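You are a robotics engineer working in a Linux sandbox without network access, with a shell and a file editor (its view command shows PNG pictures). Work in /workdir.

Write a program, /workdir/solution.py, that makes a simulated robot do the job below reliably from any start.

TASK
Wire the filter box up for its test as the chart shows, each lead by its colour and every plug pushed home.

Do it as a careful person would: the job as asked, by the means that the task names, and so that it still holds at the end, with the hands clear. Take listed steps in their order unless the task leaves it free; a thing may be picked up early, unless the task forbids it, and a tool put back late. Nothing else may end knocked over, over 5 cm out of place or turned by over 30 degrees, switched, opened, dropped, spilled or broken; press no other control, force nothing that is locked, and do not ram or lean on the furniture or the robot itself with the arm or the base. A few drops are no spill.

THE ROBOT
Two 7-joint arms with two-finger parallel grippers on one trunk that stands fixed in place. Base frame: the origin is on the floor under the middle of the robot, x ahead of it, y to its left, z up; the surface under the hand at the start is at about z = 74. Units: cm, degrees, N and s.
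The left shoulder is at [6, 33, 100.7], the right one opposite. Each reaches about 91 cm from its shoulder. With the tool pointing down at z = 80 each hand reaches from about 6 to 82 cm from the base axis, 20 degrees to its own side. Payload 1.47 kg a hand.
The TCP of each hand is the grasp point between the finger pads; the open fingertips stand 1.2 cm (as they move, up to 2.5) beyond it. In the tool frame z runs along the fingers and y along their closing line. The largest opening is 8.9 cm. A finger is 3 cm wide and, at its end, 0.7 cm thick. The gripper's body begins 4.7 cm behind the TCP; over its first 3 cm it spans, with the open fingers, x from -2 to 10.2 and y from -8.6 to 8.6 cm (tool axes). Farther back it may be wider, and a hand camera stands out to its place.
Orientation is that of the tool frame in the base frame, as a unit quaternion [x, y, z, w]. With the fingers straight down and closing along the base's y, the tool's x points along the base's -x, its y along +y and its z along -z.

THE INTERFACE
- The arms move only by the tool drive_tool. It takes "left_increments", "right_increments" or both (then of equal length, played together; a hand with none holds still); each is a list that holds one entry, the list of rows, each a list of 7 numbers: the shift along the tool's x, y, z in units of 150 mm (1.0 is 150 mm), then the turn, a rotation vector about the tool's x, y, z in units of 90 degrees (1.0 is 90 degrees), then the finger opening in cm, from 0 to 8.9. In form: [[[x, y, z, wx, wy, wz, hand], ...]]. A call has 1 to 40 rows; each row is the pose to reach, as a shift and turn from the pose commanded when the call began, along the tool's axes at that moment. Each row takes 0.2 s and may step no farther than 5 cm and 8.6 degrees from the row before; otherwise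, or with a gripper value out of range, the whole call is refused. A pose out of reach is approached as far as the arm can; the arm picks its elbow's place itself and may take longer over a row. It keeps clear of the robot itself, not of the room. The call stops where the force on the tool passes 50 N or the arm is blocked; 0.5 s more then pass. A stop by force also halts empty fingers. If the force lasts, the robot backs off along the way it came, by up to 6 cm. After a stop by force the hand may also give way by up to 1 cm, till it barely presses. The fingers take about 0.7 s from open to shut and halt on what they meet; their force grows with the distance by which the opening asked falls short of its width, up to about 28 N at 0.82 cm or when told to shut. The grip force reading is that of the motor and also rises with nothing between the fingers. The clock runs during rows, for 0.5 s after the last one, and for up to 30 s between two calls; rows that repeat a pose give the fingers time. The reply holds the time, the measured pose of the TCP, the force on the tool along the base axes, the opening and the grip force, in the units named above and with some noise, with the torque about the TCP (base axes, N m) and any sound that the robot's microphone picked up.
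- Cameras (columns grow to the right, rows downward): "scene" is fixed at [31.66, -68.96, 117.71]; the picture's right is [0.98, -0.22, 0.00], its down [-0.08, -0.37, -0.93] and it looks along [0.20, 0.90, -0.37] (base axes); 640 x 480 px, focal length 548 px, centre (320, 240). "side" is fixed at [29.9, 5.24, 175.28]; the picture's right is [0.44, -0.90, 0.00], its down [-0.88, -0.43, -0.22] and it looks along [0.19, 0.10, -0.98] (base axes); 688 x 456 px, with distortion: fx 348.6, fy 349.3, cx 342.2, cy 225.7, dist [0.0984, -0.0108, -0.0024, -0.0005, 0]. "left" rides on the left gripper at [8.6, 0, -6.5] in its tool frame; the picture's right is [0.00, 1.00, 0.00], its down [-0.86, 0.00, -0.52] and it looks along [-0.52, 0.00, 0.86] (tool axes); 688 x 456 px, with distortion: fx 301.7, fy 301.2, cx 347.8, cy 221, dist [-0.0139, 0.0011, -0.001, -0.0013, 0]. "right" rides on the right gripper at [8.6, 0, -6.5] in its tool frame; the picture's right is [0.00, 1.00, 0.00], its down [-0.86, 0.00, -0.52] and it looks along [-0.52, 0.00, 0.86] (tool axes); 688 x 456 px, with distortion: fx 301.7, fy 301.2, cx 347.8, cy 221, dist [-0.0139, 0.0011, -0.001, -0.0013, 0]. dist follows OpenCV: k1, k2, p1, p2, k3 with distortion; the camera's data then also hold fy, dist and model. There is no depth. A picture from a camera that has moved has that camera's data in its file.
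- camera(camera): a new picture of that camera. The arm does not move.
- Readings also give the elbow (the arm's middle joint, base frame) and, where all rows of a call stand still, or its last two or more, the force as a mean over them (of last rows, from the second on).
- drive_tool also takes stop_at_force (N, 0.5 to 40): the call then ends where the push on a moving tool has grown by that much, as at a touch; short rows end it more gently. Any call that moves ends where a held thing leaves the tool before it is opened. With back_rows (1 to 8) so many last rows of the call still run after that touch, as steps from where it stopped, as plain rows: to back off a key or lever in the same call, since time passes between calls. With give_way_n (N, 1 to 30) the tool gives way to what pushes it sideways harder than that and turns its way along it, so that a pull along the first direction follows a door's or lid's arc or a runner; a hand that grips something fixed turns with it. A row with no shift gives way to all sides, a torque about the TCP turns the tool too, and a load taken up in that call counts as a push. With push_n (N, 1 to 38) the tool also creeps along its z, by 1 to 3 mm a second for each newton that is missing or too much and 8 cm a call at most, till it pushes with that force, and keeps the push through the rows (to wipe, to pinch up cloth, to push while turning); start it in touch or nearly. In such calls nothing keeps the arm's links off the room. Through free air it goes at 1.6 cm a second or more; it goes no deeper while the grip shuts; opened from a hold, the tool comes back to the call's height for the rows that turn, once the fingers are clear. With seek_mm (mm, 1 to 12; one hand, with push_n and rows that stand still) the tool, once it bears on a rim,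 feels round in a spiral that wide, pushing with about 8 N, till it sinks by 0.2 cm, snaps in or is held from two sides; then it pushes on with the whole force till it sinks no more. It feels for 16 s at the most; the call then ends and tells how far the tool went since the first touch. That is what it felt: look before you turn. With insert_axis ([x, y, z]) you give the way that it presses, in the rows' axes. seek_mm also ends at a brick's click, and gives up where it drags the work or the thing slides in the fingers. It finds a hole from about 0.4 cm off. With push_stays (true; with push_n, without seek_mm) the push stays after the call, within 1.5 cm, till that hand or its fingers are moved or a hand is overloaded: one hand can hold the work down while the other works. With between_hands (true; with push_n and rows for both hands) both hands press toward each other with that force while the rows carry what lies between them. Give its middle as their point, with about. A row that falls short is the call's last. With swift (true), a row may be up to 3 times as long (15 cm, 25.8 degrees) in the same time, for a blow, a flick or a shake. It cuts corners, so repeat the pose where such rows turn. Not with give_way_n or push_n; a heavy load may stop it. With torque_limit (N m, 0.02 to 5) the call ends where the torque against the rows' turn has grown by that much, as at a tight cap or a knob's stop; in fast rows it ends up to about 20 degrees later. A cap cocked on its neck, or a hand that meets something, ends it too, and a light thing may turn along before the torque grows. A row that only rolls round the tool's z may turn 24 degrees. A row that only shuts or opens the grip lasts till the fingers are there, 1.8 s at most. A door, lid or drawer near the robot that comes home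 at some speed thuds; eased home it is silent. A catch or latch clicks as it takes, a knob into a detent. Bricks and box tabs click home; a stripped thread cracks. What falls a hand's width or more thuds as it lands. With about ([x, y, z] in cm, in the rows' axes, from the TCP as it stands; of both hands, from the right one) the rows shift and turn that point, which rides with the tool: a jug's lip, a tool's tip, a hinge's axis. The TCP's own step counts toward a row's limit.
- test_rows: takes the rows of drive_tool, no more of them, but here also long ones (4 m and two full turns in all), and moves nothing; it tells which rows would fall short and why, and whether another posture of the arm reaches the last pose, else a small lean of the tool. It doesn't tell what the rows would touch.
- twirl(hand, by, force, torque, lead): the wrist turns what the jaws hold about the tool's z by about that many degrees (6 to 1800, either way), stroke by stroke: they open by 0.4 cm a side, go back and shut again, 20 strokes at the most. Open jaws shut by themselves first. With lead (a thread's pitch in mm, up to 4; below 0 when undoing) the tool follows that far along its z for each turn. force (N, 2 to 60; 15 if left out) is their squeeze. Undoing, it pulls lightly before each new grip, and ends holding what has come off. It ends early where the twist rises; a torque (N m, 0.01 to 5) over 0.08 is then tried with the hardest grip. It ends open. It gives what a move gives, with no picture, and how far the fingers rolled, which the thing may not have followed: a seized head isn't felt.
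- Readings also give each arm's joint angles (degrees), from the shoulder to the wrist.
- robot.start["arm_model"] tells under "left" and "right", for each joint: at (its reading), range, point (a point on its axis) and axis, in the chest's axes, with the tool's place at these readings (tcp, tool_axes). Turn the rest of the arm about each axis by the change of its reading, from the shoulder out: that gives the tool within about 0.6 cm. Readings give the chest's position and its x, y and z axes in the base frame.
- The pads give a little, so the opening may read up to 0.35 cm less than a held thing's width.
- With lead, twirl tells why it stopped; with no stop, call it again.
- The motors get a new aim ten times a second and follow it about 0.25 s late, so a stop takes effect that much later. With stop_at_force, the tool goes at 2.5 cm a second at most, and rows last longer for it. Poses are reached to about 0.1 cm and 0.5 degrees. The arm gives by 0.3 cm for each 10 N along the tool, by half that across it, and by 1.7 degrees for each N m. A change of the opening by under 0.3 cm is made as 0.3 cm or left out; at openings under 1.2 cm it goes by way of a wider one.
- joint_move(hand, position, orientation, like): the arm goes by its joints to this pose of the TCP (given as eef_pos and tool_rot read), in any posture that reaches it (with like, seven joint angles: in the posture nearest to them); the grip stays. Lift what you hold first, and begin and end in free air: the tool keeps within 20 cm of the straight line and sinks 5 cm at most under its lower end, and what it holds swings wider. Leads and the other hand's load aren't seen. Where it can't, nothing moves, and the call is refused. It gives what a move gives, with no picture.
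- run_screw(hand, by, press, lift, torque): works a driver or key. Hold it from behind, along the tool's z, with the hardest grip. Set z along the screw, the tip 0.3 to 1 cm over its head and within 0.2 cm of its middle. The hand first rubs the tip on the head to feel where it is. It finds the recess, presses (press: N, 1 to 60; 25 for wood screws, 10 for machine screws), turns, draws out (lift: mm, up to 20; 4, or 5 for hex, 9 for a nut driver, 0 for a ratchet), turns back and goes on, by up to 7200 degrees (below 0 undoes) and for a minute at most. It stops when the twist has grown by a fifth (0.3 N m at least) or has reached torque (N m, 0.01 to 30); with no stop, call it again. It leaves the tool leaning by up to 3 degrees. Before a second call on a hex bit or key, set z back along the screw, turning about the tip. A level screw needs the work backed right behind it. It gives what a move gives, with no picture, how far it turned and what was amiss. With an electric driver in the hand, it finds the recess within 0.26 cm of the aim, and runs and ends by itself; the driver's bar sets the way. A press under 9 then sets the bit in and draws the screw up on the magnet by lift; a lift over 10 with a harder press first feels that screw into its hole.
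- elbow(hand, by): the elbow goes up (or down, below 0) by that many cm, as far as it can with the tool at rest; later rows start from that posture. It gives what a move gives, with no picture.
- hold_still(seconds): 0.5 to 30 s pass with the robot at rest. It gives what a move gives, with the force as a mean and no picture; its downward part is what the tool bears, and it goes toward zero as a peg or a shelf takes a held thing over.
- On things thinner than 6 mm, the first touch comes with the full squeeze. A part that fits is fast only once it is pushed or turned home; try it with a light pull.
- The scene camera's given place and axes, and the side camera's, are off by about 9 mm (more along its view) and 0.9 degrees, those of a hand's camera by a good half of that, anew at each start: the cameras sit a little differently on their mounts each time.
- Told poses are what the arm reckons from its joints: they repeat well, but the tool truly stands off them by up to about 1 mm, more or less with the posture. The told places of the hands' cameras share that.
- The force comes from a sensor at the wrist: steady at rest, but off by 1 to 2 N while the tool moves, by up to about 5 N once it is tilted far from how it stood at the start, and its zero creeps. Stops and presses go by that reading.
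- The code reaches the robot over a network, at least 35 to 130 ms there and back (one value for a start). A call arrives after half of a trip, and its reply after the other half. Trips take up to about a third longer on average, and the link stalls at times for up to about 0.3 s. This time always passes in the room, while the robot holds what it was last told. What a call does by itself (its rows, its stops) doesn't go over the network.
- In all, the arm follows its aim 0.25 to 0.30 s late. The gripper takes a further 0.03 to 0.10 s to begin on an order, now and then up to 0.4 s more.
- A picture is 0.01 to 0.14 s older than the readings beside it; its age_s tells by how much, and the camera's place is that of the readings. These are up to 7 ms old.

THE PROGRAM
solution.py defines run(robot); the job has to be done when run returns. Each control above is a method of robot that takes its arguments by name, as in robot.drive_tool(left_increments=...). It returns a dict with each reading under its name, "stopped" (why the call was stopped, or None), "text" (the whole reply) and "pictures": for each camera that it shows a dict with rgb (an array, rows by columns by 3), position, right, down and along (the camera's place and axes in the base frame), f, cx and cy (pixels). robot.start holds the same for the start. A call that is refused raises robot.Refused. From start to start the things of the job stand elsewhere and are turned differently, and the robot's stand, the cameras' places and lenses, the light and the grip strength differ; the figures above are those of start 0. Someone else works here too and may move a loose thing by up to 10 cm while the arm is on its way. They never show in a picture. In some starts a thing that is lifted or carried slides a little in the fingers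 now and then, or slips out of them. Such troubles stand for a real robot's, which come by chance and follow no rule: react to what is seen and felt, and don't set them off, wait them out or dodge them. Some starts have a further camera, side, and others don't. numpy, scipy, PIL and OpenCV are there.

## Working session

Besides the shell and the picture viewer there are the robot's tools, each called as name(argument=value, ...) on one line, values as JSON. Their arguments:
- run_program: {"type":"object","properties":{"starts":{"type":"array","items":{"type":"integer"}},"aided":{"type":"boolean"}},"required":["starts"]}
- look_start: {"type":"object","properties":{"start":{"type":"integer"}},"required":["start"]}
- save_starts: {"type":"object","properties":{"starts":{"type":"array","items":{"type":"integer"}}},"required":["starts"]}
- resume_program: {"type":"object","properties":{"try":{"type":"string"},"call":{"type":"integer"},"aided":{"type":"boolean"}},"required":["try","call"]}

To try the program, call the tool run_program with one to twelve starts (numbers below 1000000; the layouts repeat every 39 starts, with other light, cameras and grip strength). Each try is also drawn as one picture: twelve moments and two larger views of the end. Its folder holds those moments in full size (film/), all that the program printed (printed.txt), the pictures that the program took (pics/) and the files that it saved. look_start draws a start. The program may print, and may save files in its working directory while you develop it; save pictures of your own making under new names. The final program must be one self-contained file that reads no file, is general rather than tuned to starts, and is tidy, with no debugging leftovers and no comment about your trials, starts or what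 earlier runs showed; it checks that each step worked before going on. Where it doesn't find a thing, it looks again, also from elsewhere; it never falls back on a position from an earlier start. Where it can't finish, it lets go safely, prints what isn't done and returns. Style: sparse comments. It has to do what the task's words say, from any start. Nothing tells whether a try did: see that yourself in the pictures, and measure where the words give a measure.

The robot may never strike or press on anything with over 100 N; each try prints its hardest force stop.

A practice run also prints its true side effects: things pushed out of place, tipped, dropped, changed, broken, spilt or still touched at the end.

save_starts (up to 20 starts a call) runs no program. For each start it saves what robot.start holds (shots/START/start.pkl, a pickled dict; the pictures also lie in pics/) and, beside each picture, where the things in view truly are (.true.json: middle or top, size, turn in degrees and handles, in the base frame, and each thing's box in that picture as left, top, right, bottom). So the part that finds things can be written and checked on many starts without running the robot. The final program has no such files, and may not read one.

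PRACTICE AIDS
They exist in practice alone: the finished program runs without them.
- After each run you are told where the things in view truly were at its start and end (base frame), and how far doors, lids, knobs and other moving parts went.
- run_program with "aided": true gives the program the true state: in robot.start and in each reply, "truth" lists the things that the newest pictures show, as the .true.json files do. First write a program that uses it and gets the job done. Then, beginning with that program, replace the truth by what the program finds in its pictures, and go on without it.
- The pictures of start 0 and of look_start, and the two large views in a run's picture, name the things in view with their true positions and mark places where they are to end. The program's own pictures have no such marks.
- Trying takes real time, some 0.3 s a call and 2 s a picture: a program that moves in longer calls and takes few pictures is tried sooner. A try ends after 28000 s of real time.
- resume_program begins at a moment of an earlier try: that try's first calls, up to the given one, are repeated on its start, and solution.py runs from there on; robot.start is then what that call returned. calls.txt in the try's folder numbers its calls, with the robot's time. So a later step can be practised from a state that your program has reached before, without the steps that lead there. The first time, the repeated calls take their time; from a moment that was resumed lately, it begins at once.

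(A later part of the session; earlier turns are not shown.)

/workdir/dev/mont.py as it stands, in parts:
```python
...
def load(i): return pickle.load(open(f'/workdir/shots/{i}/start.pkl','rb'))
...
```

View /workdir/tmp/m2.png

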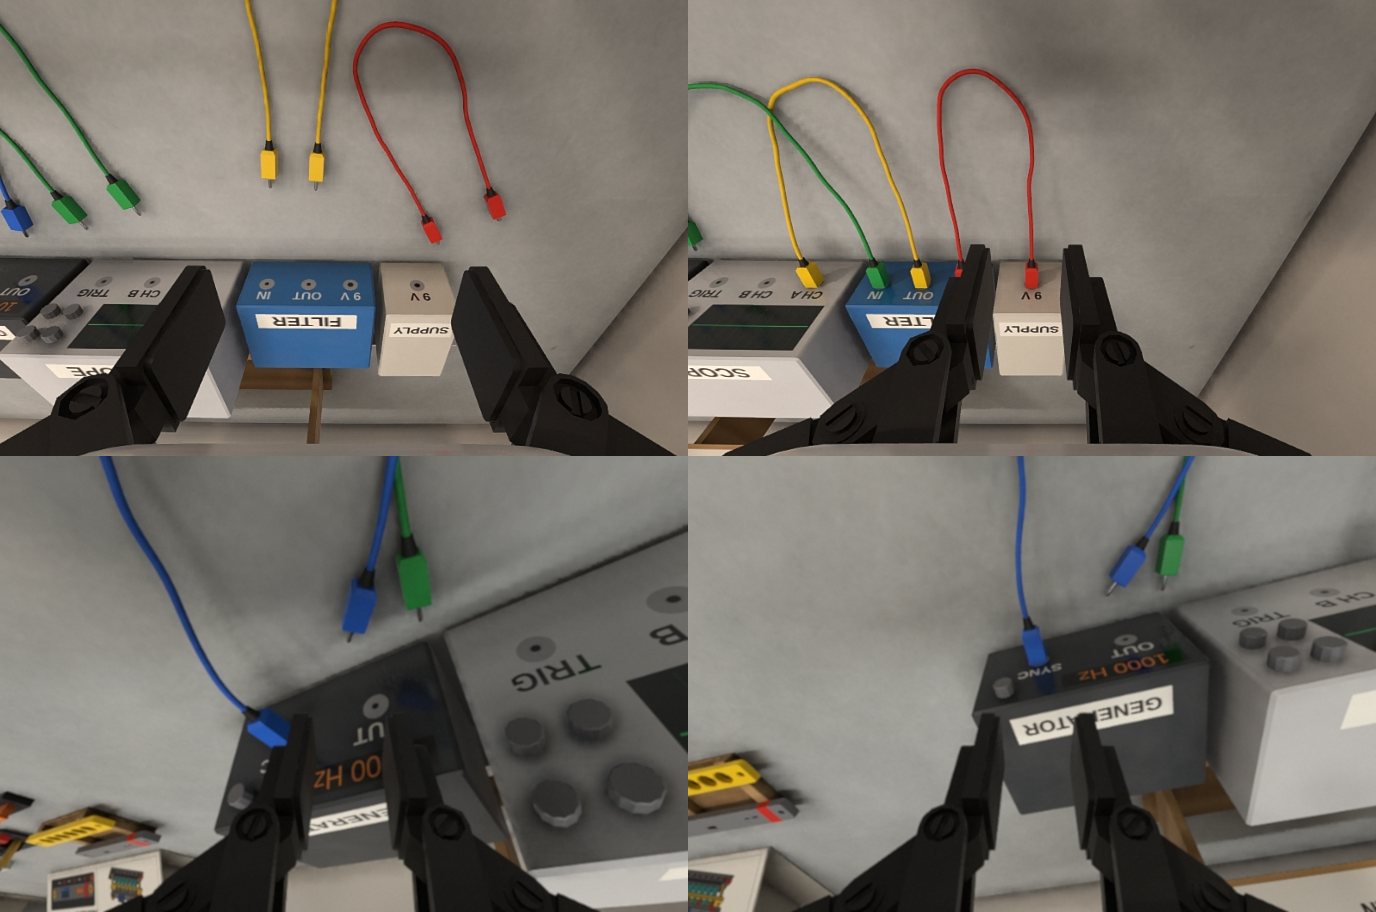

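View /workdir/tmp/m1.png

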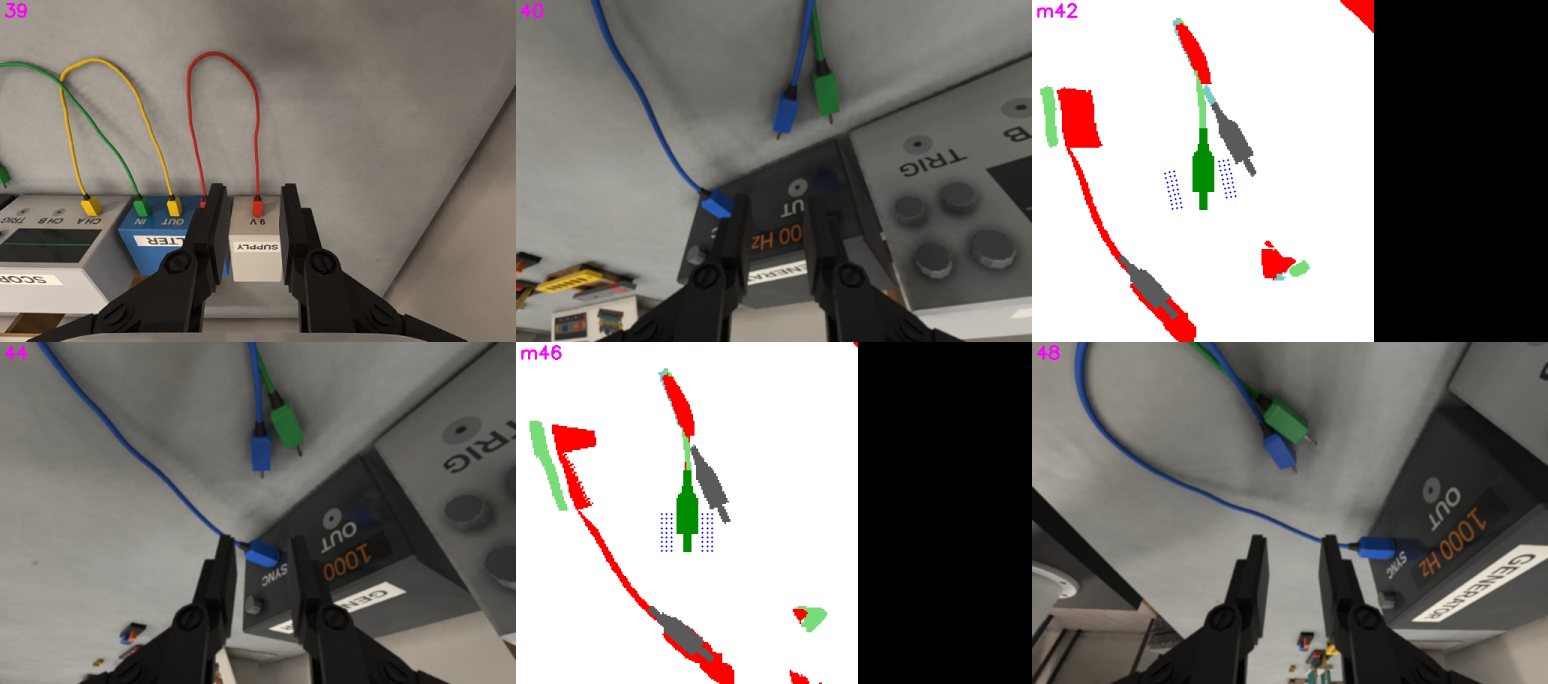

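```bash
cd /workdir; grep -n -B8 -A8 -m1 -E 'leant|blocked' runs/014_start8/notes.txt | cut -c1-260; grep -h -E 'travel|ELBOW' runs/014_start*/notes.txt | cut -c1-200 | head -60
```

```text
109-[227|39] == ('filter', 'OUT') yellow [56.1 -1.3 74.7] -42 left ('filter', 'OUT')
110-[231|40] loose y(56,-1,-43) g(52,-18,0) b(45,-32,1)
111-[231|40] hover [56.07 -1.41 74.69] y-43 p0.0 m0.92 err [ 0.13  0.02 -0.11] 0 tilt 87
112-[238|42] grip c2.0 turn 0 open 2.8 behind 5.5 firm False
113-[243|42] down [ 0.11  0.06 -0.04] [-0.3  0.5 -0.2]
114-[248|42] drag [-6.  0.  0.] 0.4 0 True [ 0.   0.5 -0.1]
115-[252|42] NOT YET ('filter', 'OUT')
116-[252|42] travel left [40.  4. 96.] as is 9.4 best 0.1 [   4.09   -6.5    35.94  124.57    2.22   58.42 -141.19]
117:[253|42]   > l the left forearm leant on something, up to 20 N / stops so far: 1 / stopped in row 4 (left hand): the arm was blocked (forearm on something outside); the commanded pose is now the measured one / ELBOW 39.4 > 34.5
118-[255|42]   > l the left forearm leant on something, up to 8 N / stops so far: 1
119-[256|42]   > l stops so far: 1
120-[256|43] sock ('scope', 'CH A') True m0.88 gap 0.24 aside -0.08
121-[256|43] sock ('supply', '9V') True m0.88 gap -0.11 aside -0.08
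122-[256|43] loose y(53,-0,-30) g(52,-18,0) b(45,-32,1)
123-[256|43] rank [(('filter', 'IN'), 0.0, 0.94), (('filter', 'OUT'), 0.0, 1.03), (('scope', 'TRIG'), 0.15, 1.1)]
124-[256|43] hands [(2.5, 'left'), (0.3, 'right')]
125-[256|43] == ('filter', 'IN') green [ 52.1 -18.4  74.7] -1 right ('filter', 'IN')
[9|2] travel left [38. 18. 86.] as is 111.5 best 0.4 [  19.13  -28.95   13.98  148.31  -14.29   51.8  -107.98]
[20|4] travel left [40. 24. 85.] as is 100.2 best 0.1 [  36.69  -47.57  -22.52  166.44  -52.64   32.87 -125.1 ]
[33|9] travel right [40. -9. 88.] as is 1.1 best 0.1 [ -70.14   53.22  113.66  135.57  -47.74   63.94 -127.16]
[42|12] travel left [42. 49. 96.] as is 1.2 best 0.0 [  47.54  -41.7   -60.95  134.67  -39.07   68.05 -162.53]
[51|13] travel right [35. -6. 96.] as is 100.0 best 0.1 [-51.71  53.12 114.51 130.16 -50.27  82.02 -95.87]
[121|23] travel right [ 42. -30.  96.] as is 1.2 best 0.0 [ -98.85   56.76  121.63  138.56  -50.08   80.34 -122.84]
[188|31] travel left [46. 37. 85.] as is 100.7 best 0.1 [  48.14  -32.96  -46.16  142.04  -39.63   55.51 -123.28]
[226|35] travel left [42. 44. 85.] as is 100.0 best 0.0 [  45.17  -46.47  -50.99  145.22  -48.97   62.84 -126.04]
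[280|43] travel right [ 46. -10.  85.] as is 100.0 best 0.1 [-56.74   6.68  96.08 119.27 -24.18  64.2  -76.49]
[465|66] travel right [43.  1. 85.] as is 100.0 best 0.1 [ 28.44   3.59  20.54 115.85 -18.59  57.95 -96.43]
[623|86] travel left [48.  5. 85.] as is 1.3 best 0.1 [  45.65   -2.94  -10.86  125.88   -6.92   42.78 -159.3 ]
[10|4] travel left [40.  8. 88.] as is 1.1 best 1.5 [  40.24  -17.21   -7.4   139.23    9.29   46.94 -168.58]
[142|30] travel left [40. 13. 85.] as is 23.0 best 3.9 [-14.64 -31.98  40.04 144.77  33.19  50.56 140.67]
[176|33] travel left [35.  9. 96.] as is 3.3 best 0.5 [  37.83  -19.3     3.13  138.11   -1.09   58.88 -138.64]
[185|34] travel left [45. 19. 85.] as is 2.8 best 0.0 [  18.15  -19.13    5.68  141.33   -9.37   45.75 -139.09]
[214|38] travel left [42. 33. 96.] as is 0.8 best 0.3 [  10.28  -25.03   -9.15  143.21   -5.84   56.75 -165.17]
[217|38] travel right [ 43. -15.  85.] as is 100.0 best 0.0 [  91.6   -32.86  -53.76  137.84  -44.3    60.53 -107.51]
[249|42] travel right [ 42. -27.  85.] as is 100.0 best 0.1 [  71.22  -52.82  -50.79  147.63  -51.45   66.2  -128.99]
[305|49] travel right [ 35. -27.  96.] as is 0.9 best 0.1 [  73.11  -59.    -46.58  148.42  -41.25   80.62 -129.12]
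[1|0] travel left [48.  4. 96.] as is 6.3 best 0.0 [  24.15    2.12   12.66  118.07   -8.16   52.11 -138.64]
[9|3] travel left [50.  7. 88.] as is 1.1 best 2.3 [ -56.58    8.8    85.84  120.69    1.41   48.13 -168.28]
[168|32] travel left [50. 19. 85.] as is 0.9 best 0.0 [   3.41   -8.34   17.16  130.35  -10.51   47.02 -130.77]
[199|36] travel left [47. 33. 96.] as is 1.1 best 0.5 [  14.07  -14.73  -13.04  134.22   -5.19   55.34 -165.91]
[210|39] travel right [46. -8. 85.] as is 100.0 best 0.1 [ 108.58  -15.85  -67.75  125.96  -33.28   56.46 -105.55]
[224|39] travel right [45. -7. 96.] as is 100.0 best 0.1 [  88.84   -3.3   -54.13  120.77   -5.13   58.8  -142.74]
[228|40] travel right [ 48. -31.  85.] as is 101.2 best 0.1 [ 74.42 -29.4  -58.61 133.46 -43.77  62.65 -97.52]
[259|44] travel right [ 45. -18.  85.] as is 100.0 best 0.0 [  72.63  -24.76  -44.77  138.5   -33.15   51.05 -128.06]
[298|49] travel right [ 45. -29.  96.] as is 1.4 best 0.1 [  44.25  -19.9   -34.68  135.11  -13.7    59.2  -162.28]
[10|3] travel left [46. 17. 88.] as is 100.5 best 0.4 [-20.39 -16.63  34.5  134.51  26.78  54.49 162.93]
[19|4] travel left [46. 14. 85.] as is 1.4 best 0.5 [  37.67  -22.07   -9.4   150.83  -49.     26.24 -111.98]
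[36|9] travel right [ 46. -20.  88.] as is 100.6 best 0.1 [  93.19  -49.14  -67.56  133.91  -40.13   62.52 -148.21]
[92|19] travel right [46.  1. 85.] as is 1.4 best 0.1 [  52.07    4.03   -8.01  116.91  -12.86   48.77 -129.2 ]
[193|33] travel left [45. 29. 85.] as is 1.5 best 0.8 [  12.39  -24.61   -2.64  145.87  -12.55   46.65 -139.83]
[221|36] travel left [40. 27. 96.] as is 0.9 best 0.1 [  30.03  -27.05  -17.22  143.37   -9.8    60.07 -160.87]
[294|45] travel right [ 41. -17.  85.] as is 1.4 best 1.1 [ -91.78   49.36  122.7   143.46  -44.4    58.99 -169.86]
[306|48] travel right [ 41. -17.  85.] as is 0.8 best 0.9 [ -91.48   49.44  122.5   143.24  -44.27   59.29 -169.79]
[8|3] travel left [47. 12. 88.] as is 100.2 best 1.3 [  83.88  -16.54  -57.51  130.78   -4.94   48.12 -166.62]
[19|8] travel left [43. 18. 96.] as is 8.4 best 0.0 [  56.35  -19.97  -30.62  136.36  -15.43   57.89 -135.18]
[30|12] travel left [42. 34. 96.] as is 9.1 best 0.1 [  20.82  -26.35  -20.03  143.05  -11.66   57.51 -161.72]
[45|15] travel right [ 38. -27.  85.] as is 100.0 best 0.1 [  59.51  -46.29  -35.63  151.47  -41.94   66.87 -102.86]
[78|19] travel right [ 46. -15.  85.] as is 101.3 best 0.1 [  94.1   -37.98  -62.34  136.6   -44.91   55.05 -146.46]
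[203|35] travel left [47. 20. 85.] as is 1.5 best 1.5 [  39.11  -18.34  -20.75  140.33  -11.19   42.37 -168.36]
[227|38]   > l the left tool went since the first touch: [0.93, 0.0, 0.26] / stopped in row 3 (left hand): it sank and bears again, or is held from two sides; the commanded pose is now the measured on
[228|38]   > l ELBOW 40.8 > 39.5
[229|38] travel left [40. 21. 96.] as is 16.6 best 3.6 [  14.28  -23.28    4.54  141.52    0.99   58.86 -161.96]
[335|52] travel right [ 49. -16.  85.] as is 0.9 best 0.0 [  57.7    -7.64  -30.8   128.34  -20.17   50.18 -118.  ]
[360|56] travel right [ 49. -12.  85.] as is 1.5 best 1.1 [  96.31  -19.07  -66.74  129.81  -26.44   45.39 -159.34]
[387|59] travel right [ 40. -15.  96.] as is 1.2 best 0.1 [  89.26  -30.54  -53.25  135.02  -28.88   64.92 -127.74]
[9|3] travel left [44.  7. 88.] as is 100.0 best 1.2 [  61.14   -9.66  -29.4   130.92    6.19   46.62 -168.03]
[21|8] travel left [42. 15. 96.] as is 14.4 best 0.1 [  31.11  -14.73   -2.24  134.52   -4.45   56.39 -138.72]
[32|12] travel left [42. 29. 96.] as is 5.4 best 0.3 [   6.11  -24.13    0.88  142.83   -1.31   56.51 -162.38]
[47|15] travel right [ 48. -25.  85.] as is 100.0 best 0.0 [  80.57  -35.79  -59.34  136.7   -46.94   58.8  -121.09]
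[252|42] travel left [40.  4. 96.] as is 9.4 best 0.1 [   4.09   -6.5    35.94  124.57    2.22   58.42 -141.19]
[253|42]   > l the left forearm leant on something, up to 20 N / stops so far: 1 / stopped in row 4 (left hand): the arm was blocked (forearm on something outside); the commanded pose is now the measu
[256|43] travel left [42. 33. 96.] as is 1.4 best 0.8 [   0.67  -24.33   -0.17  143.03   -1.18   56.39 -168.88]
[294|47] travel right [ 43. -32.  85.] as is 100.5 best 0.1 [  62.72  -52.37  -52.6   146.96  -49.91   63.36 -142.36]
[331|51] travel left [51.  1. 85.] as is 1.4 best 0.1 [ -30.36   16.65   70.72  114.87  -23.75   46.45 -160.45]
[355|54] travel left [40.  2. 96.] as is 1.3 best 0.1 [   4.76   -4.15   37.14  122.45    0.59   58.62 -138.41]
[359|55] travel left [42. 33. 96.] as is 1.5 best 0.7 [   7.95  -24.55   -6.85  143.03   -4.61   56.55 -166.03]
[403|62] travel left [40.  8. 96.] as is 1.1 best 0.0 [  21.8   -10.33   14.57  129.55    0.96   58.04 -144.29]
```

```bash
cd /workdir; ls runs/014_start8; grep -n -E 'joint_move' runs/014_start8/calls.txt | cut -c1-200 | head; sed -n 1,5p runs/014_start8/calls.txt | cut -c1-300; python - <<'E'
import pickle
s=pickle.load(open('/workdir/shots/8/start.pkl','rb'))
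print(s['arm_model']['left']['range'])
E
```

```text
calls.txt
film
film.png
log.pkl
map30.png
map42.png
map54.png
notes.txt
pics
printed.txt
solution.py
11:11 12.8 s joint_move
23:23 24.5 s joint_move
33:33 37.5 s joint_move
41:41 50.0 s joint_move
148:148 255.8 s joint_move
151:151 260.1 s joint_move
168:168 297.3 s joint_move
185:185 333.7 s joint_move
200:200 358.8 s joint_move
203:203 363.1 s joint_move
1 1.6 s drive_tool
2 1.7 s camera
3 4.0 s drive_tool
4 4.1 s camera
5 5.5 s drive_tool
[[-175.0, 175.0], [-116.0, 118.0], [-175.0, 175.0], [-3.0, 181.0], [-175.0, 175.0], [-95.0, 178.0], [-175.0, 175.0]]
```

```bash
cd /workdir; grep -h -o -E 'held \[[^]]*\]' runs/01[34]_start*/notes.txt | python -c "
import sys,numpy as np
a=np.array([[float(x) for x in l[6:-2].split()] for l in sys.stdin]);print(len(a),a.std(0),np.abs(a).max(0));print(a[np.abs(a).max(1)>0.15])"; grep -h -E 'grip c|drag|NOT YET' runs/014_start[35678]/notes.txt | grep -v 'c0.0' | cut -c1-100; cat runs/014_start3/printed.txt; cat shots/3/pics/*side*.true.json 2>/dev/null | head -c 1500
```

```text
46 [0.00948833 0.04777913 0.0321482 ] [0.02 0.13 0.08]
[]
[75|21] grip c0.1 turn 0 open 2.8 behind 2.3 firm True
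[151|31] grip c0.3 turn -12 open 3.5 behind 1.9 firm True
[219|39] grip c0.3 turn -12 open 3.5 behind 1.9 firm True
[292|49] grip c2.4 turn -40 open 4.5 behind -0.5 firm False
[303|49] drag [-1.  -5.9  0. ] 0.3 0 True [-0.4 -0.1 -0.1]
[305|49] NOT YET ('generator', 'OUT')
[215|39] grip c1.6 turn 0 open 3.5 behind 3.8 firm False
[224|39] NOT YET ('filter', 'IN')
[232|41] grip c0.3 turn 12 open 3.5 behind 1.9 firm True
[308|51] grip c0.2 turn 0 open 2.4 behind 1.9 firm True
[124|26] grip c5.1 turn 0 open 3.5 behind 4.8 firm False
[132|26] drag [-6.1  5.1  0. ] 1.1 0 False [ 2.5 -1.9 -0.4]
[135|26] NOT YET ('scope', 'TRIG')
[206|36] grip c0.3 turn -11 open 3.5 behind 1.9 firm True
[319|51] grip c3.2 turn -25 open 4.5 behind 3.8 firm False
[330|51] drag [-4.   6.9  0. ] 2.0 0 True [ 0.4 -1.1 -0.2]
[333|51] NOT YET ('scope', 'TRIG')
[344|55] grip c2.4 turn 40 open 4.5 behind -0.5 firm False
[355|55] drag [-1.   5.9  0. ] 0.4 0 True [ 0.5 -0.8 -0.5]
[358|55] NOT YET ('scope', 'TRIG')
[51|16] grip c0.3 turn -12 open 3.5 behind 1.9 firm True
[153|30] grip c1.1 turn 0 open 2.8 behind 2.7 firm False
[162|30] drag [-4.2 -1.5  0. ] 0.4 0 True [-0.4  0.6 -0.2]
[165|30] NOT YET ('filter', 'OUT')
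[238|42] grip c2.0 turn 0 open 2.8 behind 5.5 firm False
[248|42] drag [-6.  0.  0.] 0.4 0 True [ 0.   0.5 -0.1]
[252|42] NOT YET ('filter', 'OUT')
[342|54] grip c1.2 turn 0 open 2.8 behind 3.3 firm False
[353|54] drag [-8.  0.  0.] 1.4 0 True [ 0.4  0.2 -0.5]
[355|54] NOT YET ('filter', 'OUT')
END real 377 {'==': 9, 'drag ': 1}
{"time_s": 0.0, "things": [{"name": "red lead", "centre": [32.2, 21.9, 74.3], "corners": [[42.6, 19.6, 74.7], [27.9, 27.8, 74.2], [24.4, 23.5, 74.2], [38.8, 13.5, 74.7]], "top_z": 74.7, "box": [219, 257, 263, 328]}, {"name": "red plug", "centre": [44.4, 18.5, 74.7], "size": [1.4, 1.4, 4.8], "yaw": -122.0, "tilt": 90, "foot_top_z": [74.0, 75.4]}, {"name": "red plug", "centre": [40.6, 12.4, 74.7], "size": [1.4, 1.4, 4.8], "yaw": -122.0, "tilt": 90, "foot_top_z": [74.0, 75.4], "box": [260, 247, 268, 263]}, {"name": "yellow lead", "centre": [33.7, -6.3, 74.3], "corners": [[44.3, -7.9, 74.7], [42.7, -0.8, 74.7], [25.9, -5.1, 74.2], [27.9, -10.8, 74.2]], "top_z": 74.7, "box": [307, 222, 357, 287]}, {"name": "yellow plug", "centre": [45.0, -0.3, 74.7], "size": [1.4, 1.4, 5.2], "yaw": -77.0, "tilt": 90, "foot_top_z": [74.0, 75.4], "box": [299, 219, 308, 234]}, {"name": "yellow plug", "centre": [46.6, -7.3, 74.7], "size": [1.4, 1.4, 5.2], "yaw": -77.0, "tilt": 90, "foot_top_z": [74.0, 75.4], "box": [320, 207, 330, 223]}, {"name": "green lead", "centre": [31.2, -16.5, 74.3], "corners": [[41.7, -14.5, 74.7], [24.3, -12.6, 74.2], [23.4, -17.9, 74.2], [40.4, -21.5, 74.7]], "top_z": 74.7, "box": [353, 220, 389, 286]}, {"name": "green plug", "centre": [44.1, -14.9, 74.7], "size": [1.4, 1.4, 5.2], "yaw": -99.0, "tilt": 90, "foot_top_z": [74.0, 75.4], "box": [349, 206, 356, 223]}, {"name": "green plug", "centre": [42.7, -22.0, 74.7], "size": [1.4, 1.4, 5.2], "yaw":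 -101.0, "tilt": 90, "foot_t
```

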